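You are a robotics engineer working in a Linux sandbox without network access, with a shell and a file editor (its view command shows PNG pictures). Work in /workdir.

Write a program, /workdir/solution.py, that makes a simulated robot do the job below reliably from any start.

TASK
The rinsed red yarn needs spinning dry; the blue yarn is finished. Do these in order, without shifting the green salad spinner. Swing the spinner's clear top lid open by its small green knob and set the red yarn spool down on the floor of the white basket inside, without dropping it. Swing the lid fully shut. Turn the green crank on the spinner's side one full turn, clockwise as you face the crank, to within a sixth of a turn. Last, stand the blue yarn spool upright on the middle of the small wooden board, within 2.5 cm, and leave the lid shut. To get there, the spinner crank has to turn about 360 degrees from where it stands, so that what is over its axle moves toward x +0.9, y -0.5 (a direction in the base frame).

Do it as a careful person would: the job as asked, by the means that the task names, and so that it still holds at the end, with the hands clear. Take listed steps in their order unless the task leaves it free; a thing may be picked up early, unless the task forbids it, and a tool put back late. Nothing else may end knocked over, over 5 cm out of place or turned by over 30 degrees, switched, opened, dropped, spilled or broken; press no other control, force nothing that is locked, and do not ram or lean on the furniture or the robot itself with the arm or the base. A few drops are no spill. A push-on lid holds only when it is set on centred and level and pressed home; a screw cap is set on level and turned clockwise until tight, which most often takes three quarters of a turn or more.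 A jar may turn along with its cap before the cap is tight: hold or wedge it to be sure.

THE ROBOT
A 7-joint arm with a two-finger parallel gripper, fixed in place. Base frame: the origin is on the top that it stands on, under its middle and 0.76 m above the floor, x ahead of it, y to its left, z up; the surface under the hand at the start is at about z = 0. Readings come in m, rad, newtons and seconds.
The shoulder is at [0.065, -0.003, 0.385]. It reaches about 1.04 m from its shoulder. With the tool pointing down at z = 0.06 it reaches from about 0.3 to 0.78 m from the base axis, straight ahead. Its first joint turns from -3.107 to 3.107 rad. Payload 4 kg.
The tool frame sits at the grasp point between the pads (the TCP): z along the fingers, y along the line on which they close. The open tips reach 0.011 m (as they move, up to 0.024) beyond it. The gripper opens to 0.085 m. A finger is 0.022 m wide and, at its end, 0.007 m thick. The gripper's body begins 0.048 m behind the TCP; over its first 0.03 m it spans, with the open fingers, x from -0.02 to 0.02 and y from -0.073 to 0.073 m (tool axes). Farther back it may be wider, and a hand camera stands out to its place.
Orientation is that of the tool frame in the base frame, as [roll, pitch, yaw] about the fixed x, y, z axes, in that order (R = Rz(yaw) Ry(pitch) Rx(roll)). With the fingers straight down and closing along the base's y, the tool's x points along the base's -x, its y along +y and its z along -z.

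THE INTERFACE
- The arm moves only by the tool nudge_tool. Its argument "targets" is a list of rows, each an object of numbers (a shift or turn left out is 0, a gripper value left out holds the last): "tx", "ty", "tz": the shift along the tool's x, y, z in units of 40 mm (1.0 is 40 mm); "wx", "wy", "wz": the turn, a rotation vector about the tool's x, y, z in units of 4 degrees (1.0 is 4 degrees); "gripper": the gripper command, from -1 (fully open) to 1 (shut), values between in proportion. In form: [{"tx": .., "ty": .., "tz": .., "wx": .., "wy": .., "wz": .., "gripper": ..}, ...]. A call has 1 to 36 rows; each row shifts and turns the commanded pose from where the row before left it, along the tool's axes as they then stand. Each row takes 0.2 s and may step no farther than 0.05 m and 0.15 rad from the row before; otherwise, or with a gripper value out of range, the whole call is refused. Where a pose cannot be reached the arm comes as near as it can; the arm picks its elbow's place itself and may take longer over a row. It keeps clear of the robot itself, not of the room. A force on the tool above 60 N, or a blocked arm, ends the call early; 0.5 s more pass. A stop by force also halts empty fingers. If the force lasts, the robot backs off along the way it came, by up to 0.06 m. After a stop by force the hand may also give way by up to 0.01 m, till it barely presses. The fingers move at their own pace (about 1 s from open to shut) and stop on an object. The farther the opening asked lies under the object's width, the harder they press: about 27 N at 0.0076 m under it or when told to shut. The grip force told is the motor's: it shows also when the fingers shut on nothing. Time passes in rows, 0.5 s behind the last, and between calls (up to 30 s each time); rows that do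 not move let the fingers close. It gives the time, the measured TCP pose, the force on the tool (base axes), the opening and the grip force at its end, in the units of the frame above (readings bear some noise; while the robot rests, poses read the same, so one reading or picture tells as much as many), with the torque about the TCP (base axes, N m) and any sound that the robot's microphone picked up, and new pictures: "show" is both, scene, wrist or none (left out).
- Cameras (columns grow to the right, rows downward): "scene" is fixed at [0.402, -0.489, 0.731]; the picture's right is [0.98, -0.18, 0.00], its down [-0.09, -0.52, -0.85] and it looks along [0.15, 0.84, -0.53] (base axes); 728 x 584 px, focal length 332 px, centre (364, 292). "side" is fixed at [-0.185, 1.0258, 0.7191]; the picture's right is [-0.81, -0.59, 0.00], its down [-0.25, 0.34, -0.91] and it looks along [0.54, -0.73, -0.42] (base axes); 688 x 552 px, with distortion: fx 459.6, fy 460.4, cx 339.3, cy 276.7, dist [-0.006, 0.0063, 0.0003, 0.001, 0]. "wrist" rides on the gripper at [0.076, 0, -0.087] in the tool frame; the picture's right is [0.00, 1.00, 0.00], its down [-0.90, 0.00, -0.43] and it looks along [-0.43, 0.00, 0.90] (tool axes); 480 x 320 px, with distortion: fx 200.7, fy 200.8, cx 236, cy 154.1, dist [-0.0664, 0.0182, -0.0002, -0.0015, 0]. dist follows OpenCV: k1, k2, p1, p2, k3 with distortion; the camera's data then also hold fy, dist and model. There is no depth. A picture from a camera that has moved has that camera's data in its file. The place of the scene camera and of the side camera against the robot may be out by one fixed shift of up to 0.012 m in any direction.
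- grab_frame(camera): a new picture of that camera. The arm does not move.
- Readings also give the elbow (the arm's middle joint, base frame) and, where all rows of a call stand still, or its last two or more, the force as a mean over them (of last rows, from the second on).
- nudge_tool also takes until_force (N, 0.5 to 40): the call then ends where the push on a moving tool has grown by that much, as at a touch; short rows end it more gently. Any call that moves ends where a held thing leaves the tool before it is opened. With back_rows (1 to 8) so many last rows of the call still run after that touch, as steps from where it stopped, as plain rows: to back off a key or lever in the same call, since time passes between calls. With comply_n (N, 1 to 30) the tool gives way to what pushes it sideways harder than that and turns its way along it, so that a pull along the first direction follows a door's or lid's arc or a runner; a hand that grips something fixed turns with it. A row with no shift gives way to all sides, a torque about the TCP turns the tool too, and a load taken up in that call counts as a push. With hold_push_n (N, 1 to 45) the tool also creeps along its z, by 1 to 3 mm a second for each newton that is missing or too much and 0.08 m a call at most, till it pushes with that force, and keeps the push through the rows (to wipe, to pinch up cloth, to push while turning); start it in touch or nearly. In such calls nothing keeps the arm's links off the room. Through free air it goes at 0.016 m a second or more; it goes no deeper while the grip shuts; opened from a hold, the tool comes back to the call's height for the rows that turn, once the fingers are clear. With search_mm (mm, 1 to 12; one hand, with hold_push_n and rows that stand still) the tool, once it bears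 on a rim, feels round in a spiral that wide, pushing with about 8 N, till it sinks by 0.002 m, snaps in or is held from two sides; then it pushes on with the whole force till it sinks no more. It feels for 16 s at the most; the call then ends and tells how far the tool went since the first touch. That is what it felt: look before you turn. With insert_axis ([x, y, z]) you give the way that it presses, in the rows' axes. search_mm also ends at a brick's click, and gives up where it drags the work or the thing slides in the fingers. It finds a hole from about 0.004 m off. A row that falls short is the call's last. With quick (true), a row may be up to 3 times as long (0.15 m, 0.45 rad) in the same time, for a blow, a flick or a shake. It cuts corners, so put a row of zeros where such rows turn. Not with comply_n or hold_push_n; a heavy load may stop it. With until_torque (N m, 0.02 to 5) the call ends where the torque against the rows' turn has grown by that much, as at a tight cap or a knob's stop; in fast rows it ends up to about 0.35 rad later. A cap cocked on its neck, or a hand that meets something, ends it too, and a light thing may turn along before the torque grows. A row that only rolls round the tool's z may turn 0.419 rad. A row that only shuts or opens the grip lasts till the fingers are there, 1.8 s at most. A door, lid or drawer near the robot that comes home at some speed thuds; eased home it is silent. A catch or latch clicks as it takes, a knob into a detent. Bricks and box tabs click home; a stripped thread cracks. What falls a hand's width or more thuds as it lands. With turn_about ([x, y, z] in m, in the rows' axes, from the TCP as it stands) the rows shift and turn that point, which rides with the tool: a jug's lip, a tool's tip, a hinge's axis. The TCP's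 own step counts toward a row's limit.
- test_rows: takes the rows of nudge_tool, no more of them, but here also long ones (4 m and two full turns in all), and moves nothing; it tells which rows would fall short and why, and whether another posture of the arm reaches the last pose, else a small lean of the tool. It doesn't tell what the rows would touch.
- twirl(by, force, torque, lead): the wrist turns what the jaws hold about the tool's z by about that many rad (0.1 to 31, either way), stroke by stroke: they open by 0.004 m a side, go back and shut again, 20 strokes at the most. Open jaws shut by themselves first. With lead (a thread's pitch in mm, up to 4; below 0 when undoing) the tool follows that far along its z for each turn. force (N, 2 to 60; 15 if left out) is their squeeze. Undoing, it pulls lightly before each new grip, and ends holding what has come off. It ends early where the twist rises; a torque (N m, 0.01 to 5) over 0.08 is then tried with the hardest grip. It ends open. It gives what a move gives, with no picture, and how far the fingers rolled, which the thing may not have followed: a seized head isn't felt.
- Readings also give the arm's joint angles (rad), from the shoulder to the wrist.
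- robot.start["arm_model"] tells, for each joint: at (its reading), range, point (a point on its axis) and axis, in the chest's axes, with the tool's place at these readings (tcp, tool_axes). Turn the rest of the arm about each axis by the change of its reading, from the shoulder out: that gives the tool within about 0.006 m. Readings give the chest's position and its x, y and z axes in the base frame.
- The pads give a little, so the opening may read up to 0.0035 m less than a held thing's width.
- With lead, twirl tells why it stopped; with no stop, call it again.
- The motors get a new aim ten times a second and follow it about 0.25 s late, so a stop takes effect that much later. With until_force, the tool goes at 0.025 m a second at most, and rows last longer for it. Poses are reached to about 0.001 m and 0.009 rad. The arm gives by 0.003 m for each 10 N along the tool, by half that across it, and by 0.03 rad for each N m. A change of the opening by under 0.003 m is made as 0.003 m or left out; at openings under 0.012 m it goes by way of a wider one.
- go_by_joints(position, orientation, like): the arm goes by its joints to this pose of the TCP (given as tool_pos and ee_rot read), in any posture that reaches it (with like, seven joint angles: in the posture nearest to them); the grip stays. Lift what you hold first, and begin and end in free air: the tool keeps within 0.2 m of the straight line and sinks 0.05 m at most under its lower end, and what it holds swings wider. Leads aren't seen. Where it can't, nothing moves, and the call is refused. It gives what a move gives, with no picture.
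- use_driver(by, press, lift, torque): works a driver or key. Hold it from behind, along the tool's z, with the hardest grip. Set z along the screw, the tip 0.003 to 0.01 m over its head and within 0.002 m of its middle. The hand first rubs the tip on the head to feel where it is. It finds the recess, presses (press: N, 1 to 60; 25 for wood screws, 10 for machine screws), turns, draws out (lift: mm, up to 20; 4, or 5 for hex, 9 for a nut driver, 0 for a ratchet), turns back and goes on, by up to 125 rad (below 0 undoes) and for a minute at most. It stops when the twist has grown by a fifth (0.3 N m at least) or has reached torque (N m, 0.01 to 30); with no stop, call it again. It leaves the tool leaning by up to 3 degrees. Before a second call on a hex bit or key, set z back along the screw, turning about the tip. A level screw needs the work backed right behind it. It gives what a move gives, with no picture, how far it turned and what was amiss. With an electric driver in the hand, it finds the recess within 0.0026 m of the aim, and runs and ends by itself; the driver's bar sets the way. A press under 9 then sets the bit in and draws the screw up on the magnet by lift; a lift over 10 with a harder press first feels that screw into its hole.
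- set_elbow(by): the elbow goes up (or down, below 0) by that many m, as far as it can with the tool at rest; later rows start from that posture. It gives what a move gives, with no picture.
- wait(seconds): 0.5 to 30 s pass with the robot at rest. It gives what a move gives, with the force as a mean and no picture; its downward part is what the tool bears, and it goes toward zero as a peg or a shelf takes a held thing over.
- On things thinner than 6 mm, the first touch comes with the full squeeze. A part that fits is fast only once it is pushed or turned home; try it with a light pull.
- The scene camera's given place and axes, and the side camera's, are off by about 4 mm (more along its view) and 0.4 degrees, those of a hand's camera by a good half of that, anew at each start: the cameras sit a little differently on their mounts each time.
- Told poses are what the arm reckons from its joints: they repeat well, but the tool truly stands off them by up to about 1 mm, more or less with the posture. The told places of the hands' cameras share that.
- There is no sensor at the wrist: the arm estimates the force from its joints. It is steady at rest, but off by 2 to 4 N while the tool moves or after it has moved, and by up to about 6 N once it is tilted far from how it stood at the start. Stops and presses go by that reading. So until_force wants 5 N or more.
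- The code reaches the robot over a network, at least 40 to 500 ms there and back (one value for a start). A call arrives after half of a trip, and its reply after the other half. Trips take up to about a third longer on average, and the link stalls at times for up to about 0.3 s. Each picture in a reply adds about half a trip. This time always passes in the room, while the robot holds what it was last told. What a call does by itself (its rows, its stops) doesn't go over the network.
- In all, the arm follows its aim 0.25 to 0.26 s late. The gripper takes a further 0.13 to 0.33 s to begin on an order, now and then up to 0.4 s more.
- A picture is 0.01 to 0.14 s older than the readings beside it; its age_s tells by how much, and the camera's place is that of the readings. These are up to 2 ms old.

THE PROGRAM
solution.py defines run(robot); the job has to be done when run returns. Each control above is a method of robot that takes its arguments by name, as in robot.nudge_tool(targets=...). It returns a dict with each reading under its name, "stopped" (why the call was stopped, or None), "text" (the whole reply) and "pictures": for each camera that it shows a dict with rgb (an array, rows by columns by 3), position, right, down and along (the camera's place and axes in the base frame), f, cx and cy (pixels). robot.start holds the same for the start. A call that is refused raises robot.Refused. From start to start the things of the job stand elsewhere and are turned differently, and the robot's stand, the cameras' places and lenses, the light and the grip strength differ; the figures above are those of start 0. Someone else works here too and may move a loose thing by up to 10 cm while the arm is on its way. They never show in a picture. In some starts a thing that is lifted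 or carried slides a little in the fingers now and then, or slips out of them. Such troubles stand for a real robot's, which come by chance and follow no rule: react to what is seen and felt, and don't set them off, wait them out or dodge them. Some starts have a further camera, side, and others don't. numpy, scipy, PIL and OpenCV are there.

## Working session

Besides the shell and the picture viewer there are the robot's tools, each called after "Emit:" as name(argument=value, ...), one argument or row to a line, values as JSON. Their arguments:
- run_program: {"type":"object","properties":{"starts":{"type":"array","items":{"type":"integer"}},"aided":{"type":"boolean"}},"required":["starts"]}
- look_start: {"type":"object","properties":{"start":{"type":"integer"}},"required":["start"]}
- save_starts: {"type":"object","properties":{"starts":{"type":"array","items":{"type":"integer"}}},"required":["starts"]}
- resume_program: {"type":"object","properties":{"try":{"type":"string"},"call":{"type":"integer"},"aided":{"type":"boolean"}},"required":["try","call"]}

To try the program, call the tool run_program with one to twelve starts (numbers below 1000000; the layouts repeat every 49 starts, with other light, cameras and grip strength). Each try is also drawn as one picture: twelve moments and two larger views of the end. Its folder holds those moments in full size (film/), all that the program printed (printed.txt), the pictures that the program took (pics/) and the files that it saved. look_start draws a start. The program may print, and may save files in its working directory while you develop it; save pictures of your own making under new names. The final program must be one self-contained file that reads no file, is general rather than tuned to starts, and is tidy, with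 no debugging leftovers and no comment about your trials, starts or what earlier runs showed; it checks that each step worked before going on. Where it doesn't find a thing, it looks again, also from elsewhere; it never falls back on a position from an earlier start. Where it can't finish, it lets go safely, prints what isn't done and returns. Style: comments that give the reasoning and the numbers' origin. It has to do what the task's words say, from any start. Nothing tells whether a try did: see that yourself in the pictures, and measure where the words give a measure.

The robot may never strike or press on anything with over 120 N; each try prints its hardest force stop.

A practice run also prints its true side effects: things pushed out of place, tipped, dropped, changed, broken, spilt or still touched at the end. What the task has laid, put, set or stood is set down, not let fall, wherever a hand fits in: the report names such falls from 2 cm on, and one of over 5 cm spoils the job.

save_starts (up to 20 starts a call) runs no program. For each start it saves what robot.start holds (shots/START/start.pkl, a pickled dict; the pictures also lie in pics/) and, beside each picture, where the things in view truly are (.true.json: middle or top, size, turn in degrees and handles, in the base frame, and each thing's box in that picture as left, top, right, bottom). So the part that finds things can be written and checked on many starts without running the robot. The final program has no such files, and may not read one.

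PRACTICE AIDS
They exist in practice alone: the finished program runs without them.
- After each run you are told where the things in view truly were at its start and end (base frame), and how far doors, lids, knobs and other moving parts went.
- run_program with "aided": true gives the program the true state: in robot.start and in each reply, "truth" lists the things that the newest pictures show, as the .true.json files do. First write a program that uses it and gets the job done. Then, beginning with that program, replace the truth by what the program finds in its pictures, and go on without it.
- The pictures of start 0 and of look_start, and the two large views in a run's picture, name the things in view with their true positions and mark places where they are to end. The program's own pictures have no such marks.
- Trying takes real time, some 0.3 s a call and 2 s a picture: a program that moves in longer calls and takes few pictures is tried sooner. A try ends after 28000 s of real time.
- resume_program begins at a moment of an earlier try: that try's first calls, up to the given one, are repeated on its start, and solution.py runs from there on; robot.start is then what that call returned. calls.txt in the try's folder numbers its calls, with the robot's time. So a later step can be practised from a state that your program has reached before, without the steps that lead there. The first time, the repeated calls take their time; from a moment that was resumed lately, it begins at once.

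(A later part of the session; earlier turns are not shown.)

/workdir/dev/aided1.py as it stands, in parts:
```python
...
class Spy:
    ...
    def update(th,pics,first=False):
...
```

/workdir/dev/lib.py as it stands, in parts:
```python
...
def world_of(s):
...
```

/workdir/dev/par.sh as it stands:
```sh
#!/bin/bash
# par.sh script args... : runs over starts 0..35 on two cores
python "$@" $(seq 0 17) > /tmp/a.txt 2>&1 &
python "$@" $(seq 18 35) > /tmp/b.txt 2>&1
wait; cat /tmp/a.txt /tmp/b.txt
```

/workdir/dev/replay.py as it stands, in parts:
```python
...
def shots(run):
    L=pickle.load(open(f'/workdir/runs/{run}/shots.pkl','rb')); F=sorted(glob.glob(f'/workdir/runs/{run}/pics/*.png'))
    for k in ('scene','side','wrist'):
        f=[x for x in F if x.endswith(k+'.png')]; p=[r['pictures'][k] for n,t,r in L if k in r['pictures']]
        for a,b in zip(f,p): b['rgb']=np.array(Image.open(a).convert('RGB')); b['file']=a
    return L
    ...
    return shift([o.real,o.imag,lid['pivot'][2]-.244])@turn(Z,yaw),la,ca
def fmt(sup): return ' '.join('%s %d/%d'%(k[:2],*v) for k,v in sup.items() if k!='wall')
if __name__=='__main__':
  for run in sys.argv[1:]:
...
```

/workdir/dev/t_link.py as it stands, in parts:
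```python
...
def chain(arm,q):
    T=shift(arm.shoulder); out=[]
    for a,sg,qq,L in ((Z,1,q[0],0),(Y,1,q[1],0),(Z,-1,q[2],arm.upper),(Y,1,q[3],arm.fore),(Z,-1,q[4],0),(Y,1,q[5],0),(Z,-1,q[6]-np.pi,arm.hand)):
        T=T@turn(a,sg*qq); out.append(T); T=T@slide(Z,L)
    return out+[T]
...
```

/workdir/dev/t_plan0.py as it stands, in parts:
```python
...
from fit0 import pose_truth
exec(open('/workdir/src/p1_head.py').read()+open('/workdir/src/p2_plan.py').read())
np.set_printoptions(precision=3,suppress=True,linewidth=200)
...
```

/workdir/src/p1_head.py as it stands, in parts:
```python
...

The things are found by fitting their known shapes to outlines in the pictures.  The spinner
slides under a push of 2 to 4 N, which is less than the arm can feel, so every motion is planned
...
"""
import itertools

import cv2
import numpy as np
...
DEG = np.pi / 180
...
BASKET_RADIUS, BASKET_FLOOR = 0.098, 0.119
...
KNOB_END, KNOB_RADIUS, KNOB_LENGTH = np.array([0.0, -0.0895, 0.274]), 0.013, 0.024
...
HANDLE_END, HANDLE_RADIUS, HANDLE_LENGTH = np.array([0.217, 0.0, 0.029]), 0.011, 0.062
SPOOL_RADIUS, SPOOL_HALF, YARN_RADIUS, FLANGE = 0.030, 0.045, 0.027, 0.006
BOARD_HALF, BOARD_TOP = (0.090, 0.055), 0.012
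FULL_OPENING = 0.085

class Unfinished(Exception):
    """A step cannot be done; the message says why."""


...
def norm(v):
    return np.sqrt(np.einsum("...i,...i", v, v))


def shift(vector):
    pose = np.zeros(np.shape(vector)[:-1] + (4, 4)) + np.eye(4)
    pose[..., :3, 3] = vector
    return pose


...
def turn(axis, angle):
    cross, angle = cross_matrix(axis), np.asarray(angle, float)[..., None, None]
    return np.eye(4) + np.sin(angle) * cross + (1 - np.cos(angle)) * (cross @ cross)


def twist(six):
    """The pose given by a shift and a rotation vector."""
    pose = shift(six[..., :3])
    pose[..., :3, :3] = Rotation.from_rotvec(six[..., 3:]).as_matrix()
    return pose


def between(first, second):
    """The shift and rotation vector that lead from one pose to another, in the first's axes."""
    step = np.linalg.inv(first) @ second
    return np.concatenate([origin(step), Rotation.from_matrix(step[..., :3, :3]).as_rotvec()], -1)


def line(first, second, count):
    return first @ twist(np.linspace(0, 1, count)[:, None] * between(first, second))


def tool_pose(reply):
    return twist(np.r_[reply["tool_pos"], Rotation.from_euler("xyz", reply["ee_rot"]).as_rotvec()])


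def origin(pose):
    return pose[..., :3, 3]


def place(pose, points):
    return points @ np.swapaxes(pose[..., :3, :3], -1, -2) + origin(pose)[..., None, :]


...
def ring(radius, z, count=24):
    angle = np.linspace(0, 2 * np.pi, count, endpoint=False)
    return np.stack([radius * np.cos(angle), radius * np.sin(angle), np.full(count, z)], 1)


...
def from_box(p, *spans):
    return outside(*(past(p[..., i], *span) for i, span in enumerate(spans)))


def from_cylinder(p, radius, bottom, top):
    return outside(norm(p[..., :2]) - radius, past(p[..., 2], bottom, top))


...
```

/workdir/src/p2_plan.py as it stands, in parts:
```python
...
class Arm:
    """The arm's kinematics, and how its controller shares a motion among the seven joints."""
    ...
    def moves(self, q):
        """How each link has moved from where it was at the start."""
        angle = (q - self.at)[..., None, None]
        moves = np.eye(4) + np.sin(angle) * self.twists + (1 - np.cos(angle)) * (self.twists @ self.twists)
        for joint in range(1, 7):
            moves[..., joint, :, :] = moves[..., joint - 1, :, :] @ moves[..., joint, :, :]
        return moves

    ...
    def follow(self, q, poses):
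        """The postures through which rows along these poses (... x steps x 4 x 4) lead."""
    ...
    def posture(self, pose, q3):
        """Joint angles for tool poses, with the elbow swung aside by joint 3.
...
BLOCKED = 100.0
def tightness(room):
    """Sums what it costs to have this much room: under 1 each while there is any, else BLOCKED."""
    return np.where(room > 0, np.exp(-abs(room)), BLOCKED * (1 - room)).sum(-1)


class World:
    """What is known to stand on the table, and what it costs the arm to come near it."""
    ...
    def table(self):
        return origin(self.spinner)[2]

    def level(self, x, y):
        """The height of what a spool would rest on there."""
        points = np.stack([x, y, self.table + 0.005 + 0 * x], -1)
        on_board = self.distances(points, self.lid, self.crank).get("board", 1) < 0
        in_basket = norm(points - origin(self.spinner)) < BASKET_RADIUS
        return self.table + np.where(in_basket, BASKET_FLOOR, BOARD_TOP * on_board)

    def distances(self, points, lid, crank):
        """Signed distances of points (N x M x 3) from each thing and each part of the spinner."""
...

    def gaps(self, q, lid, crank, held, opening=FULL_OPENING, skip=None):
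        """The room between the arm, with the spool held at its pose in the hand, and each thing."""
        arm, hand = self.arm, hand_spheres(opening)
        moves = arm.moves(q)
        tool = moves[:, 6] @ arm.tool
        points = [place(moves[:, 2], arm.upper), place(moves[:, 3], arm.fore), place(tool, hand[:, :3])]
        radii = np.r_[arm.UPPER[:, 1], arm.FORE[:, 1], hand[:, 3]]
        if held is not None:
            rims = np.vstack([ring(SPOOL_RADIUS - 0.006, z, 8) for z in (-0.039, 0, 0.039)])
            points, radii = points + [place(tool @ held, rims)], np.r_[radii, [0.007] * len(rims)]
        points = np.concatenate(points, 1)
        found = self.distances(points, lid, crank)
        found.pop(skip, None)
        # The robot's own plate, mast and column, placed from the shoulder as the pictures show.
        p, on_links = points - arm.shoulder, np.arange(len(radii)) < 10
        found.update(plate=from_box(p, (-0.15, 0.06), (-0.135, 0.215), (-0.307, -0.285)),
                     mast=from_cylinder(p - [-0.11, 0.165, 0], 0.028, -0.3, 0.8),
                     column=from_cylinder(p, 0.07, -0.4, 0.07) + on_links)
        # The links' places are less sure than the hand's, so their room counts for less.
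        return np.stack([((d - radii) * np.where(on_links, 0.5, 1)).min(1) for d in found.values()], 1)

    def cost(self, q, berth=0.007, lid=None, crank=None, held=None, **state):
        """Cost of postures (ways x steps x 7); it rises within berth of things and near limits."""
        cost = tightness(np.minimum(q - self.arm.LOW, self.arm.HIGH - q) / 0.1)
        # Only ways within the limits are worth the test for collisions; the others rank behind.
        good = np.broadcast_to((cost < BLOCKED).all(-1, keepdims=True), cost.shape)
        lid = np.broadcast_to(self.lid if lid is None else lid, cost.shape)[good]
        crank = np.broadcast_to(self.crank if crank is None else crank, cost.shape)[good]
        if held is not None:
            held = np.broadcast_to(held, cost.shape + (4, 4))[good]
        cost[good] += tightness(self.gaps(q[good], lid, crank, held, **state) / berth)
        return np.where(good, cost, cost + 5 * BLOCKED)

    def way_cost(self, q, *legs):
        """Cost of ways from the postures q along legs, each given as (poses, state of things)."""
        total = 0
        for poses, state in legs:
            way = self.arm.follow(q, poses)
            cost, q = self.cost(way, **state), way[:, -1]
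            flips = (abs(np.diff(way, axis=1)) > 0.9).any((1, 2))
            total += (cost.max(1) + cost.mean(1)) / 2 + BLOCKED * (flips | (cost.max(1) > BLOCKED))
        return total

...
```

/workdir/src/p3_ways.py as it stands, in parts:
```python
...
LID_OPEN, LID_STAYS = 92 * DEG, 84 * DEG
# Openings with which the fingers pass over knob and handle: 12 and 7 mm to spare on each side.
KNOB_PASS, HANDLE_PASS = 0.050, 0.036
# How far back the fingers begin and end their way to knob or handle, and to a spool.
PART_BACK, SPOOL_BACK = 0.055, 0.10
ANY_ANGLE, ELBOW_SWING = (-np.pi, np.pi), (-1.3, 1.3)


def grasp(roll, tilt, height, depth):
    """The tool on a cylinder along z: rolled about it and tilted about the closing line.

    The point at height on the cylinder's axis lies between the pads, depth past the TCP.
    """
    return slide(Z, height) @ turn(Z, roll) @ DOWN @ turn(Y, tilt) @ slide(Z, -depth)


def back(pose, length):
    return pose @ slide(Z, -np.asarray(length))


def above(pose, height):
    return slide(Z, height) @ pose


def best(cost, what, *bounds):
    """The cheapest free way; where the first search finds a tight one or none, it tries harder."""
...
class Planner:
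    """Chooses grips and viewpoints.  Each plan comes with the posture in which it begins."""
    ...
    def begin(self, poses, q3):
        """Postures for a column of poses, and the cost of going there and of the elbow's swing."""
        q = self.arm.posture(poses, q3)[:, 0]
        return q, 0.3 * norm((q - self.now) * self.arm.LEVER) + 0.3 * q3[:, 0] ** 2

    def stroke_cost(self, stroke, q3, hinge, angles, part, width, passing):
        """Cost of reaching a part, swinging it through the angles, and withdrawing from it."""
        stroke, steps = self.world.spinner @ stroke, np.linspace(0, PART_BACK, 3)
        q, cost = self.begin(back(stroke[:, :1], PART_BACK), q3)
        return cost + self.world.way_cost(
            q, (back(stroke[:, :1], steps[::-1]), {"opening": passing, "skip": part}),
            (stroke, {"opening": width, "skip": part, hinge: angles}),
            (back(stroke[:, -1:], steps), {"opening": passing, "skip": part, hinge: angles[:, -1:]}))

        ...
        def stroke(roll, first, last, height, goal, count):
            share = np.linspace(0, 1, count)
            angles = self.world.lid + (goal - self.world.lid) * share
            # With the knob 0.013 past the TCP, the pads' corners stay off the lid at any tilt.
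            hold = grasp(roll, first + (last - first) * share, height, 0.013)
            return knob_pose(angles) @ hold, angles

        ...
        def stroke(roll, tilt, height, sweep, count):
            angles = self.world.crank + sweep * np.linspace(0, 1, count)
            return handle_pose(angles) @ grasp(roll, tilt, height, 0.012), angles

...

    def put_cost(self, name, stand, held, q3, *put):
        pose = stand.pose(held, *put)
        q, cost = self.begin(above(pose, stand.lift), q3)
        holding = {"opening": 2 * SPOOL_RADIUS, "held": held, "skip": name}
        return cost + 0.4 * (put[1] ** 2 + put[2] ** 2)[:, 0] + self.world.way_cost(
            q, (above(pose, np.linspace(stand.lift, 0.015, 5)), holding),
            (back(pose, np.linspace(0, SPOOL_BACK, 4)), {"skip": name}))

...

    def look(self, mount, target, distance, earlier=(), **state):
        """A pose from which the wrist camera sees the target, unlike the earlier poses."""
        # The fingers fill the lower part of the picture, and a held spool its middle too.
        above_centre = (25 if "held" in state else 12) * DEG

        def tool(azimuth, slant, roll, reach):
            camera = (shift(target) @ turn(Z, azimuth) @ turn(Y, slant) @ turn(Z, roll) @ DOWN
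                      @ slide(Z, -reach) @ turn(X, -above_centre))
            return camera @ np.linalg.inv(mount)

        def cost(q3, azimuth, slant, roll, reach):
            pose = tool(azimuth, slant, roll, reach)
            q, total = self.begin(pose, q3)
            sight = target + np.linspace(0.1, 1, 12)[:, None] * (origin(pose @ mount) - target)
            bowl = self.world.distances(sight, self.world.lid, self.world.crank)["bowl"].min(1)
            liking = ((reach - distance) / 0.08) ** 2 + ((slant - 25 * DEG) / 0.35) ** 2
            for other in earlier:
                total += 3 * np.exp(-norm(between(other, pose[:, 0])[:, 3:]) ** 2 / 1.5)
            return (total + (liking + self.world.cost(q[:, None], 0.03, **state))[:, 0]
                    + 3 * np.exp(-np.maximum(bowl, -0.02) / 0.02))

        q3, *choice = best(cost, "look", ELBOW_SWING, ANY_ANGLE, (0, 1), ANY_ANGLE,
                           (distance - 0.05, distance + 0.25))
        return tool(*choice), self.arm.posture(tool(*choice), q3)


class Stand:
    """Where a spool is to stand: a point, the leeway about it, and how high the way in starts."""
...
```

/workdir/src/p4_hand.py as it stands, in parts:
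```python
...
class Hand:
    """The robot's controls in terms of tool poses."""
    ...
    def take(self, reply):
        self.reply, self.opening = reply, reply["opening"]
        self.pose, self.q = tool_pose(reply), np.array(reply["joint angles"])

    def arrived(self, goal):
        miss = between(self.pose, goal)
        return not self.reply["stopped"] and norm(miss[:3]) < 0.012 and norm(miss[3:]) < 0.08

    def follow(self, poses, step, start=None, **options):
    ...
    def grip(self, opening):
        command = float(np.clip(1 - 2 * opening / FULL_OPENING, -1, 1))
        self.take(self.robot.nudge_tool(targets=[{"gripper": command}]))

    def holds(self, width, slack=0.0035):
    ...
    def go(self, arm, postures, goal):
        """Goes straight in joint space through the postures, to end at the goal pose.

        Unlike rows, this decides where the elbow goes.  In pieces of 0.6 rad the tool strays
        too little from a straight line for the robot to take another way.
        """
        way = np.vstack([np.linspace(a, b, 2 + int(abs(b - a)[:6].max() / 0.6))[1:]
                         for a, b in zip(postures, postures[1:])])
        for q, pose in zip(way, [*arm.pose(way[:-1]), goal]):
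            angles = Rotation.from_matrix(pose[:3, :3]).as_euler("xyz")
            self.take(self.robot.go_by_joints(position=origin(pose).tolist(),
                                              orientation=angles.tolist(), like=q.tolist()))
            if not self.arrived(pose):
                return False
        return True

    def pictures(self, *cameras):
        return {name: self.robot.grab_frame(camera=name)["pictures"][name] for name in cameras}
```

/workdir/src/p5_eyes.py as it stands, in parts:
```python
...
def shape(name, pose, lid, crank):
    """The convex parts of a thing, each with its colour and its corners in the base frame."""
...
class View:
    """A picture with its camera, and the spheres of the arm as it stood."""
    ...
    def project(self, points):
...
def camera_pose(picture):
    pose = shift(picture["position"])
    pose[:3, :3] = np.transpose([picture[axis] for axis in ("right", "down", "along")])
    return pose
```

```bash
cd /workdir && rm -rf .git && mkdir -p old/v1 && cp src/*.py old/v1/ && python - <<'EOF'
f='/workdir/src/p1_head.py'; s=open(f).read()
s=s.replace('''class Unfinished(Exception):
    """A step cannot be done; the message says why."""
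''','''class Setback(Exception):
    """An attempt at a step has failed; the message says how."""
''')
s=s.replace('''def line(first, second, count):''','''def near(first, second, length, angle):
    miss = between(first, second)
    return norm(miss[:3]) < length and norm(miss[3:]) < angle


def line(first, second, count):''')
open(f,'w').write(s)

f='/workdir/src/p2_plan.py'; s=open(f).read()
a=s.index('    def gaps(self'); b=s.index('    def way_cost')
s=s[:a]+'''    def gaps(self, q, lid, crank, held, opening=FULL_OPENING, skip=None):
        """The room between each thing and the arm, with a spool at the pose held in the hand."""
        spheres = self.arm.spheres(q, opening)
        if held is not None:
            rims = np.vstack([ring(SPOOL_RADIUS - 0.006, z, 8) for z in (-0.039, 0, 0.039)])
            rims = np.insert(place(self.arm.pose(q) @ held, rims), 3, 0.007, -1)
            spheres = np.concatenate([spheres, rims], 1)
        points, radii = spheres[..., :3], spheres[0, :, 3]
        found = self.distances(points, lid, crank)
        found.pop(skip, None)
        # The robot's own plate, mast and column, placed from the shoulder as the pictures show.
        p, on_links = points - self.arm.shoulder, np.arange(len(radii)) < 10
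        found.update(plate=from_box(p, (-0.15, 0.06), (-0.135, 0.215), (-0.307, -0.285)),
                     mast=from_cylinder(p - [-0.11, 0.165, 0], 0.028, -0.3, 0.8),
                     column=from_cylinder(p, 0.07, -0.4, 0.07) + on_links)
        # The links' places are less sure than the hand's, so their room counts for less.
        weight = np.where(on_links, 0.5, 1)
        return np.stack([((d - radii) * weight).min(1) for d in found.values()], 1)

    def cost(self, q, berth=0.007, lid=None, crank=None, held=None, **state):
        """Cost of postures (ways x steps x 7); it rises within berth of things and near limits."""
        cost = tightness(np.minimum(q - self.arm.LOW, self.arm.HIGH - q) / 0.1)
        # Only ways within the limits are worth the test for collisions; the others rank behind.
        good = np.broadcast_to((cost < BLOCKED).all(-1, keepdims=True), cost.shape)
        if good.any():
            lid = np.broadcast_to(self.lid if lid is None else lid, cost.shape)[good]
            crank = np.broadcast_to(self.crank if crank is None else crank, cost.shape)[good]
            if held is not None:
                held = np.broadcast_to(held, cost.shape + (4, 4))[good]
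            cost[good] += tightness(self.gaps(q[good], lid, crank, held, **state) / berth)
        return np.where(good, cost, cost + 5 * BLOCKED)

'''+s[b:]
s=s.replace('Unfinished','Setback').rstrip('\n')+'\n'
open(f,'w').write(s)

f='/workdir/src/p3_ways.py'; s=open(f).read().replace('Unfinished','Setback')
s=s.replace('''# Openings with which the fingers pass over knob and handle: 12 and 7 mm to spare on each side.
KNOB_PASS, HANDLE_PASS = 0.050, 0.036
''','')
s=s.replace('''ANY_ANGLE, ELBOW_SWING = (-np.pi, np.pi), (-1.3, 1.3)
''','''ANY_ANGLE, ELBOW_SWING = (-np.pi, np.pi), (-1.3, 1.3)

# What the hand swings things by.  The fingers pass over it with 12 or 7 mm to spare on each side.
Lever = namedtuple("Lever", "name moves pose width passing")
KNOB = Lever("knob", "lid", knob_pose, 2 * KNOB_RADIUS, 0.050)
HANDLE = Lever("handle", "crank", handle_pose, 2 * HANDLE_RADIUS, 0.036)
''')
a=s.index('    def stroke_cost('); b=s.index('    def put_cost(')
s=s[:a]+'''    def stroke(self, lever, holds, goal):
        """Tool poses and angles that swing a lever to the goal, held at evenly spaced holds."""
        now = getattr(self.world, lever.moves)
        angles = now + (goal - now) * np.linspace(0, 1, holds.shape[-3])
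        return self.world.spinner @ lever.pose(angles) @ holds, angles

    def stroke_cost(self, lever, holds, goal, q3):
        """Cost of reaching a lever, swinging it, and withdrawing from it."""
        (poses, angles), steps = self.stroke(lever, holds, goal), np.linspace(0, PART_BACK, 3)
        q, cost = self.begin(back(poses[:, :1], PART_BACK), q3)
        passing = {"opening": lever.passing, "skip": lever.name}
        return cost + self.world.way_cost(
            q, (back(poses[:, :1], steps[::-1]), passing),
            (poses, {"opening": lever.width, "skip": lever.name, lever.moves: angles}),
            (back(poses[:, -1:], steps), {**passing, lever.moves: angles[:, -1:]}))

    def with_posture(self, lever, holds, goal, q3):
        first = self.stroke(lever, holds, goal)[0][0]
        return holds, goal, self.arm.posture(back(first, PART_BACK), q3)

    def lid(self, opening_it):
        """Holds on the knob that swing the lid, and the angle to which they do.

        The arm cannot always follow the lid through a quarter turn, so the knob may pivot between
        the pads; that loads the spinner and is kept small.
        """
        def holds(roll, first, last, height, count):
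            # With the knob 0.013 past the TCP, the pads' corners stay off the lid at any tilt.
            return grasp(roll, first + (last - first) * np.linspace(0, 1, count), height, 0.013)

        def cost(q3, goal, roll, first, last, height):
            liking = (abs(last - first) + 0.2 * (first ** 2 + last ** 2)
                      + ((height + 0.006) / 0.003) ** 2 + ((goals[1] - goal) / 0.05) ** 2)
            return liking[:, 0] + self.stroke_cost(KNOB, holds(roll, first, last, height, 8), goal, q3)

        goals = (LID_STAYS + 2 * DEG, LID_OPEN) if opening_it else (0, 0)
        q3, goal, *hold = best(cost, "swing the lid", ELBOW_SWING, goals, ANY_ANGLE, (-1.8, 1.8),
                               (-1.8, 1.8), (-0.006, 0))
        return self.with_posture(KNOB, holds(*hold, 30), goal, q3)

    def crank(self, end):
        """Holds on the handle for one stroke of the crank towards the end angle, and its goal.

        The handle does not spin on its pin, so the hand turns with it and then takes a new grip.
        """
        def holds(roll, tilt, height, count):
            return grasp(roll, tilt + np.zeros(count), height, 0.012)

        def cost(q3, goal, roll, tilt, height):
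            liking = 3 * (farthest - goal) + 0.4 * ((height + 0.02) / 0.015) ** 2
            return liking[:, 0] + self.stroke_cost(HANDLE, holds(roll, tilt, height, 5), goal, q3)

        # Past 60 degrees, an error in the axle's place would pull the spinner by more than that.
        nearest, farthest = np.minimum(end, self.world.crank + np.array([8, 60]) * DEG)
        q3, goal, *hold = best(cost, "turn the crank", ELBOW_SWING, (nearest, farthest), ANY_ANGLE,
                               (-2.4, 2.4), (-0.03, 0))
        return self.with_posture(HANDLE, holds(*hold, 16), goal, q3)

'''+s[b:]
s=s.rstrip('\n')+'\n'
open(f,'w').write(s)
f='/workdir/src/p1_head.py'; s=open(f).read()
s=s.replace('import itertools\n','import itertools\nfrom collections import namedtuple\n')
open(f,'w').write(s)

f='/workdir/src/p4_hand.py'; s=open(f).read()
s=s.replace('''        miss = between(self.pose, goal)
        return not self.reply["stopped"] and norm(miss[:3]) < 0.012 and norm(miss[3:]) < 0.08
''','''        return not self.reply["stopped"] and near(self.pose, goal, 0.012, 0.08)
''')
s=s.replace('''        command = float(np.clip(1 - 2 * opening / FULL_OPENING, -1, 1))
        self.take(self.robot.nudge_tool(targets=[{"gripper": command}]))
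''','''        if abs(opening - self.opening) > 0.002:
            command = float(np.clip(1 - 2 * opening / FULL_OPENING, -1, 1))
            self.take(self.robot.nudge_tool(targets=[{"gripper": command}]))
''')
s=s.replace('''            self.take(self.robot.go_by_joints(position=origin(pose).tolist(),
                                              orientation=angles.tolist(), like=q.tolist()))
''','''            try:
                self.take(self.robot.go_by_joints(position=origin(pose).tolist(),
                                                  orientation=angles.tolist(), like=q.tolist()))
            except self.robot.Refused:
                # Rows along the same way get through where the robot's own planning gives up.
                self.follow([*arm.pose(np.linspace(self.q, q, 10)[1:-1]), pose], 0.02)
''')
s=s.rstrip('\n')+'\n'
open(f,'w').write(s)
EOF
cat > src/p6_find.py <<'EOF'


Sighting = namedtuple("Sighting", "pose lid crank met due")


def confirmed(sighting):
    """Whether enough of the outlines has met an edge.

    Hinge and gear are often seen through the basket or against the bowl, and a spool's foot is a
    sliver, so these are not asked for.  Yarn is soft-edged and may glare.
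    """
    met, due = sighting.met, sighting.due
    shares = {"bowl": 0.45, "knob": 0.5, "handle": 0.5, "board": 0.6, "top": 0.4, "yarn": 0.3}
    asked = [part for part in met if part in shares]
    return (all(met[part] >= shares[part] * due[part] - 3 for part in asked)
            and sum(met[part] for part in asked) >= max(15, 0.55 * sum(due[p] for p in asked)))


class Eyes:
    """Keeps the world's things where the pictures show them."""

    # How far a first guess may be off: by shifts and turns in base axes, and at lid and crank.
    ON_TABLE = np.array([0.005, 0.005, 0.0005, 0, 0, 0.03, 0.02, 0.04])
    IN_HAND = np.array([0.005, 0.005, 0.005, 0.1, 0.1, 0.1, 0, 0])
    UNKNOWN = np.array([0.03, 0.03, 0.03, 0, 0, 0.1, 0, 0.04])
    # How far the cameras sit off their told poses, by the robot's description.
    WRIST_OFF, FIXED_OFF = np.repeat([0.0025, 0.25 * DEG], 3), np.repeat([0.01, 0.4 * DEG], 3)

    def __init__(self, world, hand):
        self.world, self.hand = world, hand
        pictures = hand.robot.start["pictures"]
        self.errors = {camera: np.zeros(6) for camera in pictures}
        self.mount = np.linalg.inv(hand.pose) @ camera_pose(pictures["wrist"])

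    def views(self, pictures):
        spheres = self.world.arm.spheres(self.hand.q, self.hand.opening)
        return self.corrected([View(camera, p, spheres) for camera, p in pictures.items()])

    def corrected(self, views):
        for view in views:
            view.pose = camera_pose(view.picture) @ twist(self.errors[view.camera])
        return views

    def look(self, *cameras):
        return self.views(self.hand.pictures(*(cameras or self.errors)))

    def fit(self, name, views, guess, spread, cameras=()):
        """Moves a thing, and the cameras named, until its outlines lie on the edges.

        The guess is its pose with the angles of lid and crank.  The sighting also tells for each
        part how many points of the outline have met an edge, of how many that should be in sight.
        """
        world, (pose, lid, crank) = self.world, guess
        others = [part for other, at in world.things.items() if other != name
                  for part in shape(other, at, world.lid, world.crank).values()]
        spread = np.concatenate([spread] + [self.WRIST_OFF if camera == "wrist" else self.FIXED_OFF
                                            for camera in cameras])

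        def state(x):
            x = x * spread
            if cameras:
                self.errors.update(zip(cameras, x[8:].reshape(-1, 6)))
                self.corrected(views)
            moved = shift(origin(pose)) @ twist(x[:6]) @ shift(-origin(pose)) @ pose
            return moved, lid + x[6], crank + x[7]

        def misses(x):
            parts = shape(name, *state(x)).values()
            return [[(view.project(weights @ corners) * normals).sum(1) - at
                     for (_, corners), (weights, normals, at, _) in zip(parts, found)]
                    for view, found in zip(views, edges)]

        x = np.zeros(len(spread))
        for reach in (8, 4, 2.5, 2.5):
            parts = shape(name, *state(x))
            edges = [view.edges([*parts.values(), *others], len(parts), reach) for view in views]
            # Edges are good to about half a pixel; the loss lets go of those of other things.
            x = least_squares(lambda x: np.concatenate([x] + [2 * m for v in misses(x) for m in v]),
                              x, loss="cauchy", max_nfev=12).x
        met = np.sum([[(abs(miss) < 1.5).sum() for miss in view] for view in misses(x)], 0)
        due = np.sum([[part[3] for part in found] for found in edges], 0)
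        return Sighting(*state(x), dict(zip(parts, met)), dict(zip(parts, due)))

    def search(self, name, views, middle, radius):
        """The likeliest pose of a thing at rest within the radius, from its colours alone."""
        world = self.world

        def pose(x, y, z, yaw, tipped):
            lying = tipped > 0
            if "spool" in name:
                z = world.level(x, y) + np.where(lying, SPOOL_RADIUS, SPOOL_HALF)
            return shift(np.stack([x, y, z], -1)) @ turn(Z, yaw) @ turn(Y, lying * 90 * DEG)

        def contrast(columns, *wanted):
            parts = shape(name, pose(*columns)[:, 0], world.lid, world.crank)
            return np.array([[view.contrast(*parts[part]) for view in views]
                             for part in wanted or parts])

        def together(*columns):
            # The logarithm asks for each part, so that a flange alone does not make a spool.
            wanted = ("bowl", "wall") if name == "spinner" else ()
            return -np.log(0.2 + contrast(columns, *wanted).sum(1)).sum(0)

        def sharply(*columns):
            return -(contrast(columns, "bowl", "hinge", "knob", "handle") ** 2).sum((0, 1))

        # Until the spinner is found, the table may be at any height at which the arm can work.
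        heights = (world.table,) * 2 if "spinner" in world.things else (-0.4, 0.5)
        low = np.array([*middle[:2] - radius, heights[0], -np.pi, -1])
        high = np.array([*middle[:2] + radius, heights[1], np.pi, 1 if "spool" in name else -1])
        choice, _ = search(together, low, high, int(40000 * radius), (0.3, 0.3, 0.3, 3, 0))
        if name == "spinner":
            # Bowl and wall give the place to within 0.06; the small parts then give the turn.
            slack = np.array([0.06, 0.06, 0.06, 7, 0])
            choice, _ = search(sharply, np.maximum(low, choice - slack),
                               np.minimum(high, choice + slack), 20000)
        return pose(*choice[:, None])[0]

    def angles(self, views):
        """The likeliest angles of lid and crank; one that is hidden stays as it is believed."""
        world, steps = self.world, np.linspace(-1, 1, 181)
        lid, crank = (0.5 + steps / 2) * 95 * DEG, world.crank + steps * np.pi
        parts = shape("spinner", world.spinner, lid, crank)
        return [angles[(sum(view.contrast(*parts[part]) ** 2 for view in views)
                        - 0.1 * abs(angles - believed)).argmax()]
                for part, angles, believed in (("knob", lid, world.lid), ("handle", crank, world.crank))]

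    def guesses(self, name, views):
        world = self.world
        if name in world.things:
            pose = world.things[name]
            yield pose, world.lid, world.crank
            if name == "spinner":
                yield pose, *self.angles(views)
            yield self.search(name, views, origin(pose), 0.2), world.lid, world.crank
        yield self.search(name, views, np.zeros(3), 1.1), world.lid, world.crank

    def accept(self, name, sighting):
        if confirmed(sighting):
            self.world.things[name] = sighting.pose
            self.world.lid, self.world.crank = sighting.lid, sighting.crank
        return confirmed(sighting)

    def find(self, name, views):
        """Brings a thing's pose up to date; tells whether the views confirm it."""
        for number, guess in enumerate(self.guesses(name, views)):
            sighting = self.fit(name, views, guess, self.ON_TABLE)
            if self.accept(name, sighting):
                return True
            if number == 0 and name in self.world.things and sum(sighting.due.values()) < 15:
                break                   # its place is out of sight, so nothing says it has moved
        return False

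    def calibrate(self, views):
        """Finds the spinner and, by it, how the cameras really sit; tells whether that worked."""
        self.errors = dict.fromkeys(self.errors, np.zeros(6))
        self.world.things.pop("spinner", None)
        pose = self.search("spinner", self.corrected(views), np.zeros(3), 1.1)
        sighting = self.fit("spinner", views, (pose, 0, 0), self.UNKNOWN, list(self.errors))
        return self.accept("spinner", sighting)
EOF
cat > src/p7_job.py <<'EOF'


# -------------------------------------------------------------------------------------- the job

THINGS = ("spinner", "board", "red spool", "blue spool")


def need(condition, otherwise):
    if not condition:
        raise Setback(otherwise)


class Job:
    """The steps.  Each starts from what the pictures show, so that it can be tried again."""

    def __init__(self, robot):
        self.hand, self.world = Hand(robot), World(Arm(robot.start))
        self.eyes = Eyes(self.world, self.hand)
        self.carried = self.held = None         # the spool in the hand, and its pose there
        self.taken_from = self.crank_end = None

    @property
    def plan(self):
        return Planner(self.world, self.hand.q)

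    def travel(self, pose, q):
        route = self.world.route(self.hand.q, q, opening=self.hand.opening, held=self.held)
        self.moved(self.hand.go(self.world.arm, route, pose))

    def moved(self, arrived):
        """Checks a motion: that a carried spool is still there, and that the arm got through."""
        if self.carried and not self.hand.holds(2 * SPOOL_RADIUS, 0.008):
            name = self.release()
            raise Setback(f"the {name} has slipped out of the fingers")
        need(arrived, f"the arm stopped short ({self.hand.reply['stopped'] or 'out of reach'})")

    def release(self):
        name, self.world.things[self.carried] = self.carried, self.hand.pose @ self.held
        self.carried = self.held = None
        self.hand.grip(FULL_OPENING)
        return name

    # Looking.

    def see(self, *names):
        """Updates all things from new pictures; tells whether those named are confirmed."""
        views, world = self.eyes.look(), self.world
        if self.carried:
            guess = self.hand.pose @ self.held, world.lid, world.crank
            sighting = self.eyes.fit(self.carried, views, guess, Eyes.IN_HAND)
            if confirmed(sighting):
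                self.held = np.linalg.inv(self.hand.pose) @ sighting.pose
            world.things[self.carried] = self.hand.pose @ self.held
        seen = [name for name in THINGS if name != self.carried and self.eyes.find(name, views)]
        world.things.pop(self.carried, None)
        return set(names) <= set(seen)

    def viewpoints(self, target, distance, count):
        """Takes the wrist camera to so many different views of the target, pausing at each."""
        earlier = []
        for _ in range(count):
            pose, q = self.plan.look(self.eyes.mount, target, distance, earlier, self.held)
            self.travel(pose, q)
            earlier.append(pose)
            yield

    def lookouts(self):
        """Takes the wrist camera high over the middle and both sides of the table."""
        if "spinner" not in self.world.things:
            rise = max(0, 0.62 - origin(self.hand.pose)[2])
            self.moved(self.hand.follow([above(self.hand.pose, rise)], 0.02))
        for azimuth in (0, 0.8, -0.8):
            q = np.array([azimuth, 0, 0, 0.9, 0, 1.7, 0])
            self.travel(self.world.arm.pose(q), q)
            yield

    def inspect(self, name):
        """Finds a thing from close by: where it was last, else from all over the table."""
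        def close_by():
            return name in self.world.things and any(
                self.see(name) for _ in self.viewpoints(origin(self.world.things[name]), 0.3, 2))

        around = self.viewpoints(origin(self.world.spinner), 0.55, 2)
        need(close_by() or any(self.see(name) and close_by()
                               for _ in itertools.chain(self.lookouts(), around)),
             f"the {name} is nowhere to be seen")

    def survey(self):
        """Finds the things, and calibrates the cameras by the spinner, seen from three sides."""
        eyes, views = self.eyes, self.eyes.look()
        if not eyes.calibrate(views):
            need(any(eyes.calibrate(views := views + eyes.look("wrist")) for _ in self.lookouts()),
                 "the spinner is nowhere to be seen")
        for name in THINGS[1:]:
            eyes.find(name, views)
        views = [view for _ in self.viewpoints(origin(self.world.spinner) + 0.2 * Z, 0.35, 3)
                 for view in eyes.look()]
        need(eyes.calibrate(views), "the views of the spinner do not agree")
        self.crank_end = self.world.crank + 360 * DEG
        for name in THINGS[1:]:
            if not eyes.find(name, views):
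                self.inspect(name)

    # Lid and crank.

    def swing(self, lever, choose):
        """One stroke: grips the lever as choose() plans, swings it and withdraws."""
        hand = self.hand
        hand.grip(min(hand.opening, lever.passing))
        for _ in range(4):
            holds, goal, q = choose()
            self.travel(back(self.plan.stroke(lever, holds, goal)[0][0], PART_BACK), q)
            hand.grip(lever.passing)
            if not self.see("spinner"):
                self.inspect("spinner")
            poses, _ = self.plan.stroke(lever, holds, goal)
            if near(hand.pose, back(poses[0], PART_BACK), 0.015, 0.12):
                break
        else:
            raise Setback(f"the {lever.name} does not stay in one place")
        try:
            self.moved(hand.follow([back(poses[0], PART_BACK), poses[0]], 0.01))
            hand.grip(lever.width - 0.008)
            need(hand.holds(lever.width), f"the fingers have missed the {lever.name}")
            # The last steps are ever shorter, to ease the lid home.
            ease = line(poses[-2], poses[-1], 17)[[8, 12, 14, 15, 16]]
            self.moved(hand.follow([*poses[1:-1], *ease], 0.015, poses[0]))
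            setattr(self.world, lever.moves, goal)
        finally:
            hand.grip(lever.passing)
            hand.follow([back(hand.pose, PART_BACK)], 0.015)

    def swing_lid(self, opening_it):
        def there():
            return self.world.lid > LID_STAYS if opening_it else self.world.lid < 3 * DEG

        if not there():
            self.swing(KNOB, lambda: self.plan.lid(opening_it))
        if not self.see("spinner"):
            self.inspect("spinner")
        need(there(), f"the lid stands at {self.world.lid / DEG:.0f} degrees")

    def turn_crank(self):
        for _ in range(30):
            if self.world.crank > self.crank_end - 10 * DEG:
                break
            self.swing(HANDLE, lambda: self.plan.crank(self.crank_end))
        if not self.see("spinner"):
            self.inspect("spinner")
        left = (self.crank_end - self.world.crank) / DEG
        need(abs(left) < 30, f"the crank has {left:.0f} degrees to go")

    # Spools.

    def pick(self, name, stand):
        hand, things = self.hand, self.world.things
        self.inspect(name)
        hand.grip(FULL_OPENING)
        for _ in range(4):
            pose, q, held = self.plan.pick(name, stand())
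            grip = np.linalg.inv(things[name]) @ pose
            self.travel(back(pose, SPOOL_BACK), q)
            if not self.see(name):
                self.inspect(name)
            pose = things[name] @ grip
            if near(hand.pose, back(pose, SPOOL_BACK), 0.015, 0.12):
                break
        else:
            raise Setback(f"the {name} does not stay in one place")
        if hand.follow([back(pose, SPOOL_BACK), pose], 0.01, until_force=12):
            hand.grip(0)
        if not hand.holds(2 * SPOOL_RADIUS, 0.008):
            hand.grip(FULL_OPENING)
            hand.follow([back(hand.pose, SPOOL_BACK)], 0.015)
            raise Setback(f"the fingers have missed the {name}")
        self.carried, self.held, self.taken_from = name, held, origin(things.pop(name))
        self.moved(hand.follow([above(pose, 0.08)], 0.012))

    def put(self, stand, *landmarks):
        """Sets the carried spool down, after a look at the stand and at how the spool hangs."""
        hand = self.hand
        for _ in range(4):
            pose, q = self.plan.put(self.carried, stand(), self.held)
            spot = shift(-stand().point) @ pose @ self.held
            self.travel(above(pose, stand().lift), q)
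            if not self.see(*landmarks):
                self.inspect(*landmarks)
            pose = shift(stand().point) @ spot @ np.linalg.inv(self.held)
            if near(hand.pose, above(pose, stand().lift), 0.015, 0.12):
                break
        else:
            raise Setback("the place for the spool does not stay put")
        self.moved(hand.follow([above(pose, stand().lift), above(pose, 0.03)], 0.012))
        # The reading of the force wanders by up to 4 N, so an early stop is tested by a firmer push.
        for force in (7, 10):
            hand.follow([above(pose, -0.012)], 0.002, until_force=force)
            self.moved(True)
            if origin(hand.pose)[2] < origin(pose)[2] + 0.004:
                break
        self.release()
        self.moved(hand.follow([back(hand.pose, SPOOL_BACK)], 0.015))

    def off_stand(self, name, stand):
        """How far a spool's middle is from where it belongs, sideways and in height."""
        miss = origin(self.world.things[name]) - stand.point - SPOOL_HALF * Z
        return norm(miss[:2]), abs(miss[2])

    def load_red(self):
        def basket():
            return Stand(origin(self.world.spinner) + BASKET_FLOOR * Z, 0.025, 0.15)

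        def inside():
            aside, height = self.off_stand("red spool", basket())
            return not self.carried and aside < BASKET_RADIUS and height < 0.03

        if not self.carried:
            self.inspect("red spool")
            if not inside():
                need(self.world.lid > LID_STAYS, "the lid is not open")
                self.pick("red spool", basket)
        if self.carried:
            self.put(basket, "spinner")
            if not self.see("red spool"):
                self.inspect("red spool")
        need(inside(), "the red spool is not in the basket")

    def stand_blue(self):
        def board():
            return Stand(origin(self.world.things["board"]) + BOARD_TOP * Z, 0, 0.08)

        def standing():
            self.inspect("blue spool")
            aside, height = self.off_stand("blue spool", board())
            return aside < 0.015 and height < 0.007

        if not self.carried:
            if standing():
                return
            self.pick("blue spool", board)
        self.put(board, "board")
        need(standing(), "the blue spool does not stand on the middle of the board")

    def let_go(self):
        """Stands a carried spool back where it was taken; failing that, lowers it where it is."""
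        if self.carried:
            x, y, _ = self.taken_from
            try:
                self.put(lambda: Stand(np.r_[x, y, self.world.level(x, y)], 0.02, 0.08))
            except Setback:
                if self.carried:
                    self.hand.follow([above(self.hand.pose, -0.6)], 0.005, until_force=8)
                    self.release()
                    self.hand.follow([back(self.hand.pose, SPOOL_BACK)], 0.015)


def run(robot):
    job = Job(robot)
    steps = [("find the things", job.survey),
             ("open the lid", lambda: job.swing_lid(True)),
             ("set the red spool into the basket", job.load_red),
             ("shut the lid", lambda: job.swing_lid(False)),
             ("turn the crank", job.turn_crank),
             ("stand the blue spool on the board", job.stand_blue)]
    for number, (what, step) in enumerate(steps):
        for _ in range(5):
            try:
                step()
                break
            except (Setback, robot.Refused) as why:
                print(f"Trying to {what}: {why}.")
        else:
            job.let_go()
            print("Not done: " + "; ".join(what for what, _ in steps[number:]) + ".")
            return
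    print("All done.")
EOF
python - <<'EOF'
f='/workdir/src/p7_job.py'; s=open(f).read()
s=s.replace('''        hand, things = self.hand, self.world.things
        self.inspect(name)
''','''        hand, things = self.hand, self.world.things
''')
s=s.replace('''            aside, height = self.off_stand("red spool", basket())
            return not self.carried and aside''','''            aside, height = self.off_stand("red spool", basket())
            return aside''')
open(f,'w').write(s)
f='/workdir/src/p3_ways.py'; s=open(f).read()
s=s.replace('def look(self, mount, target, distance, earlier=(), **state):','def look(self, mount, target, distance, earlier, held):')
s=s.replace('(25 if "held" in state else 12)','(12 if held is None else 25)').replace('self.world.cost(q[:, None], 0.03, **state)','self.world.cost(q[:, None], 0.03, held=held)')
open(f,'w').write(s)
EOF
cat > dev/spy.py <<'EOF'


import pickle, time
np.set_printoptions(precision=4,suppress=True,linewidth=200)
LOG=[None]
def log(*a): print(*a,file=LOG[0],flush=True)
class Spy:
    def __init__(s,robot):
        s.r=robot; s.start=robot.start; s.Refused=robot.Refused; s.n=0; s.arm=Arm(robot.start); s.shots=[]; s.tag='start'; LOG[0]=open('log.txt','w')
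        s.note(robot.start,'start',{})
    def note(s,d,name,k):
        if 'tool_pos' not in d: d={**s.last,**d,'text':''}
        s.last={a:b for a,b in d.items() if a!='pictures'}
        q=np.array(d['joint angles']); want=None
        if 'like' in k: want=np.array(k['like'])
        if 'targets' in k and len(k['targets'])>1 and not d['stopped']:
            T=s.T; P=[]
            for r in k['targets']: T=T@twist(np.array([r.get(a,0) for a in Hand.ROW_KEYS])*Hand.ROW_UNITS); P.append(T)
            want=s.arm.follow(s.q,np.array(P))[-1]
        el=lambda q:place(s.arm.moves(q)[2],s.arm.points[3:4])[0]
        e=0 if want is None else norm(el(want)-el(q)); s.q=q; s.T=tool_pose(d)
        extra=[l for l in d['text'].split('\n') if l and l.split(':')[0] not in ('t','tool_pos','ee_rot','ft_force','wrist_torque','opening','finger_force','joint angles','elbow','chest position','chest axes','mean force') and not l.startswith('joints allow')]
        fr=sys._getframe(); st=[]
        while fr:
            if type(fr.f_locals.get('self')).__name__=='Job': st.append(fr.f_code.co_name)
            fr=fr.f_back
        s.tag='/'.join(x for x in st[::-1] if '<' not in x)
        if name!='grab_frame': log(s.n,s.tag,name[:5],len(k.get('targets',[])),'t',d['t'],d['tool_pos'],'F',d['ft_force'],'op',d['opening'],d['finger_force'],'q',d['joint angles'],'elb %.3f'%e,d['stopped'] or '',extra or '')
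        if d.get('pictures'): s.shots.append((s.n,s.tag,{**d,'pictures':{c:{a:b for a,b in p.items() if a!='rgb'} for c,p in d['pictures'].items()}}))
    def __getattr__(s,name):
        f=getattr(s.r,name)
        def call(**k):
            try: d=f(**k)
            except s.Refused as e: log('REFUSED',name,e); raise
            s.n+=1; s.note(d,name,k); return d
        return call
import sys
_fit=Eyes.fit
def fit(self,name,views,guess,spread,cameras=()):
    r=_fit(self,name,views,guess,spread,cameras); b=between(guess[0],r.pose)
    log('   fit',name,'OK' if confirmed(r) else 'NO',len(views),origin(r.pose),'yaw %.1f tilt %.0f'%(np.arctan2(r.pose[1,0],r.pose[0,0])/DEG,np.arccos(min(1,abs(r.pose[2,2])))/DEG),'d %.1f'%(1000*norm(b[:3])),
        'lid %.1f crank %.1f'%(r.lid/DEG,r.crank/DEG) if name=='spinner' else '',' '.join('%s %d/%d'%(k[:2],r.met[k],r.due[k]) for k in r.met if k!='wall'),{k:(v*np.r_[[1000]*3,[1/DEG]*3]).round(1) for k,v in self.errors.items()} if cameras else '')
    return r
Eyes.fit=fit
_run=run
def run(robot):
    robot=Spy(robot); t0=time.process_time()
    try: _run(robot)
    finally:
        pickle.dump(robot.shots,open('shots.pkl','wb')); log('cpu',time.process_time()-t0)
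EOF
cat > build.sh <<'EOF'
#!/bin/bash
cd /workdir; cat src/p*.py > solution.py; [ "$1" = spy ] && cat dev/spy.py >> solution.py; python -m py_compile solution.py && wc -l solution.py
EOF
chmod +x build.sh; ./build.sh spy
cat > dev/t_find.py <<'EOF'
from lib import *
class R: pass
def mk(d,cams):
    r=R(); r.start=dict(d); r.start['pictures']={k:v for k,v in d['pictures'].items() if k in cams}
    h=Hand(r); w=World(Arm(d)); return w,Eyes(w,h),r
def fmt(r): return ' '.join('%s %d/%d'%(k[:2],r.met[k],r.due[k]) for k in r.met if k!='wall')
last=[None]; _fit=Eyes.fit
def fit(*a,**k): last[0]=_fit(*a,**k); return last[0]
Eyes.fit=fit
if __name__=='__main__':
  cams=sys.argv[1].split(',')
  for s in map(int,sys.argv[2:]):
    d,true=world_of(s); w,e,r=mk(d,cams); V=e.views(r.start['pictures']); out=[]; t0=time.time()
    for n in THINGS:
        ok=e.calibrate(V) if n=='spinner' else e.find(n,V)
        b=between(true.things[n],last[0].pose)
        ya=(b[5]/DEG+90)%180-90 if n=='board' else b[5]/DEG if n=='spinner' else np.arccos(min(1,last[0].pose[2,2]))/DEG
        bad=norm(b[:3])>.035 or abs(ya)>8
        out.append('%s%s %2.0fmm %2.0f° %s'%({(1,1):'!!!FALSE ',(1,0):'',(0,1):'(lost) ',(0,0):'(MISSED) '}[int(ok),int(bad)],n[:3],1000*norm(b[:3]),ya,fmt(last[0]) if bad or not ok else ''))
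        if 'spinner' not in w.things: break
    print(s,'%.0fs'%(time.time()-t0),' | '.join(out),flush=True)
EOF
export OMP_NUM_THREADS=1 OPENBLAS_NUM_THREADS=1; dev/par.sh dev/t_find.py scene,wrist
```

```text
1295 solution.py
0 8s spi 10mm  0°  | boa 20mm  1°  | red 14mm  0°  | (lost) blu 418mm 90° to 9/20 fo 0/1 ya 1/40
1 7s spi  4mm -0°  | boa  8mm  0°  | red  6mm  0°  | blu  6mm  0° 
2 8s spi  6mm -0°  | boa  6mm -1°  | red 10mm  0°  | blu  7mm  0° 
3 8s spi  3mm  0°  | boa  3mm  0°  | red  4mm  0°  | blu  5mm  0° 
4 8s spi  2mm -0°  | boa  8mm  0°  | red  5mm  0°  | blu  5mm  0° 
5 7s spi 10mm  0°  | boa 10mm  0°  | red 12mm  0°  | blu 11mm  0° 
6 8s spi 10mm  0°  | boa  6mm  0°  | red  9mm  0°  | blu  8mm  0° 
7 8s spi  3mm -1°  | boa  6mm -1°  | red  6mm  0°  | blu  5mm  0° 
8 7s spi  7mm -0°  | boa  8mm -0°  | red  8mm  0°  | blu  5mm  0° 
9 8s spi  7mm  0°  | boa  7mm  0°  | red  6mm  0°  | blu  5mm  0° 
10 8s spi  3mm  0°  | boa  2mm  1°  | red  2mm  0°  | blu  3mm  0° 
11 8s spi 11mm  0°  | boa 12mm  1°  | red 11mm  0°  | blu 15mm  0° 
12 8s spi  5mm -0°  | boa  6mm  1°  | red  4mm  0°  | blu  3mm  0° 
13 8s spi  6mm -0°  | boa 10mm -0°  | red  8mm  0°  | blu  7mm  0° 
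14 7s spi 11mm -0°  | boa  6mm  1°  | red 10mm  0°  | blu  7mm  0° 
15 8s spi 10mm -0°  | boa 11mm -0°  | red 11mm  0°  | blu 14mm  0° 
16 7s spi  9mm -1°  | boa 20mm -1°  | red 11mm  0°  | blu  9mm  0° 
17 7s spi  2mm -0°  | boa  2mm  0°  | red  3mm  0°  | blu  3mm  0° 
18 8s spi 15mm -0°  | boa 28mm  1°  | (MISSED) red 22mm  0° to 6/6 fo 0/0 ya 6/6 | blu 26mm  0° 
19 7s spi  7mm -0°  | boa 12mm -0°  | red  9mm  0°  | blu  8mm  0° 
20 8s spi  2mm -0°  | boa  5mm  0°  | red  4mm  0°  | (lost) blu 566mm 90° to 1/35 fo 0/13 ya 1/60
21 8s spi  3mm -1°  | boa  5mm  3°  | red  8mm  0°  | blu  4mm  0° 
22 8s spi  3mm  0°  | boa  5mm  0°  | red  1mm  0°  | blu  3mm  0° 
23 8s spi  2mm -0°  | boa  8mm -0°  | red  6mm  0°  | blu  3mm  0° 
24 8s spi 12mm -0°  | boa 19mm -0°  | red 17mm  0°  | blu 16mm  0° 
25 8s spi  9mm -0°  | boa 13mm  0°  | red 10mm  0°  | blu  8mm  0° 
26 7s spi  9mm  0°  | boa 11mm  1°  | red 10mm  0°  | blu  9mm  0° 
27 8s spi  6mm -0°  | boa 10mm  1°  | red  7mm  0°  | blu 15mm  0° 
28 8s spi 10mm -0°  | boa 15mm -0°  | red 11mm  0°  | blu 14mm  0° 
29 8s spi  1mm  0°  | boa  7mm -1°  | red  8mm  0°  | (lost) blu 374mm  0° to 0/0 fo 0/0 ya 0/0
30 8s spi  8mm -0°  | boa 16mm -0°  | red 10mm  0°  | blu 12mm  0° 
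31 8s spi  4mm  0°  | boa  7mm  0°  | red  7mm  0°  | (lost) blu 681mm 90° to 1/13 fo 1/16 ya 0/38
32 8s spi  5mm -0°  | boa 11mm -1°  | red  3mm  0°  | blu  7mm  0° 
33 8s spi  6mm -0°  | boa 10mm -0°  | red  8mm  0°  | blu 17mm  0° 
34 7s spi  8mm  0°  | (lost) boa 261mm  2° bo 28/89 | red  8mm  0°  | blu 13mm  0° 
35 7s spi  4mm  0°  | boa  9mm  0°  | red  4mm  0°  | blu  4mm  0° 
```

```bash
cd /workdir && ./build.sh spy
```

```text
1295 solution.py
```

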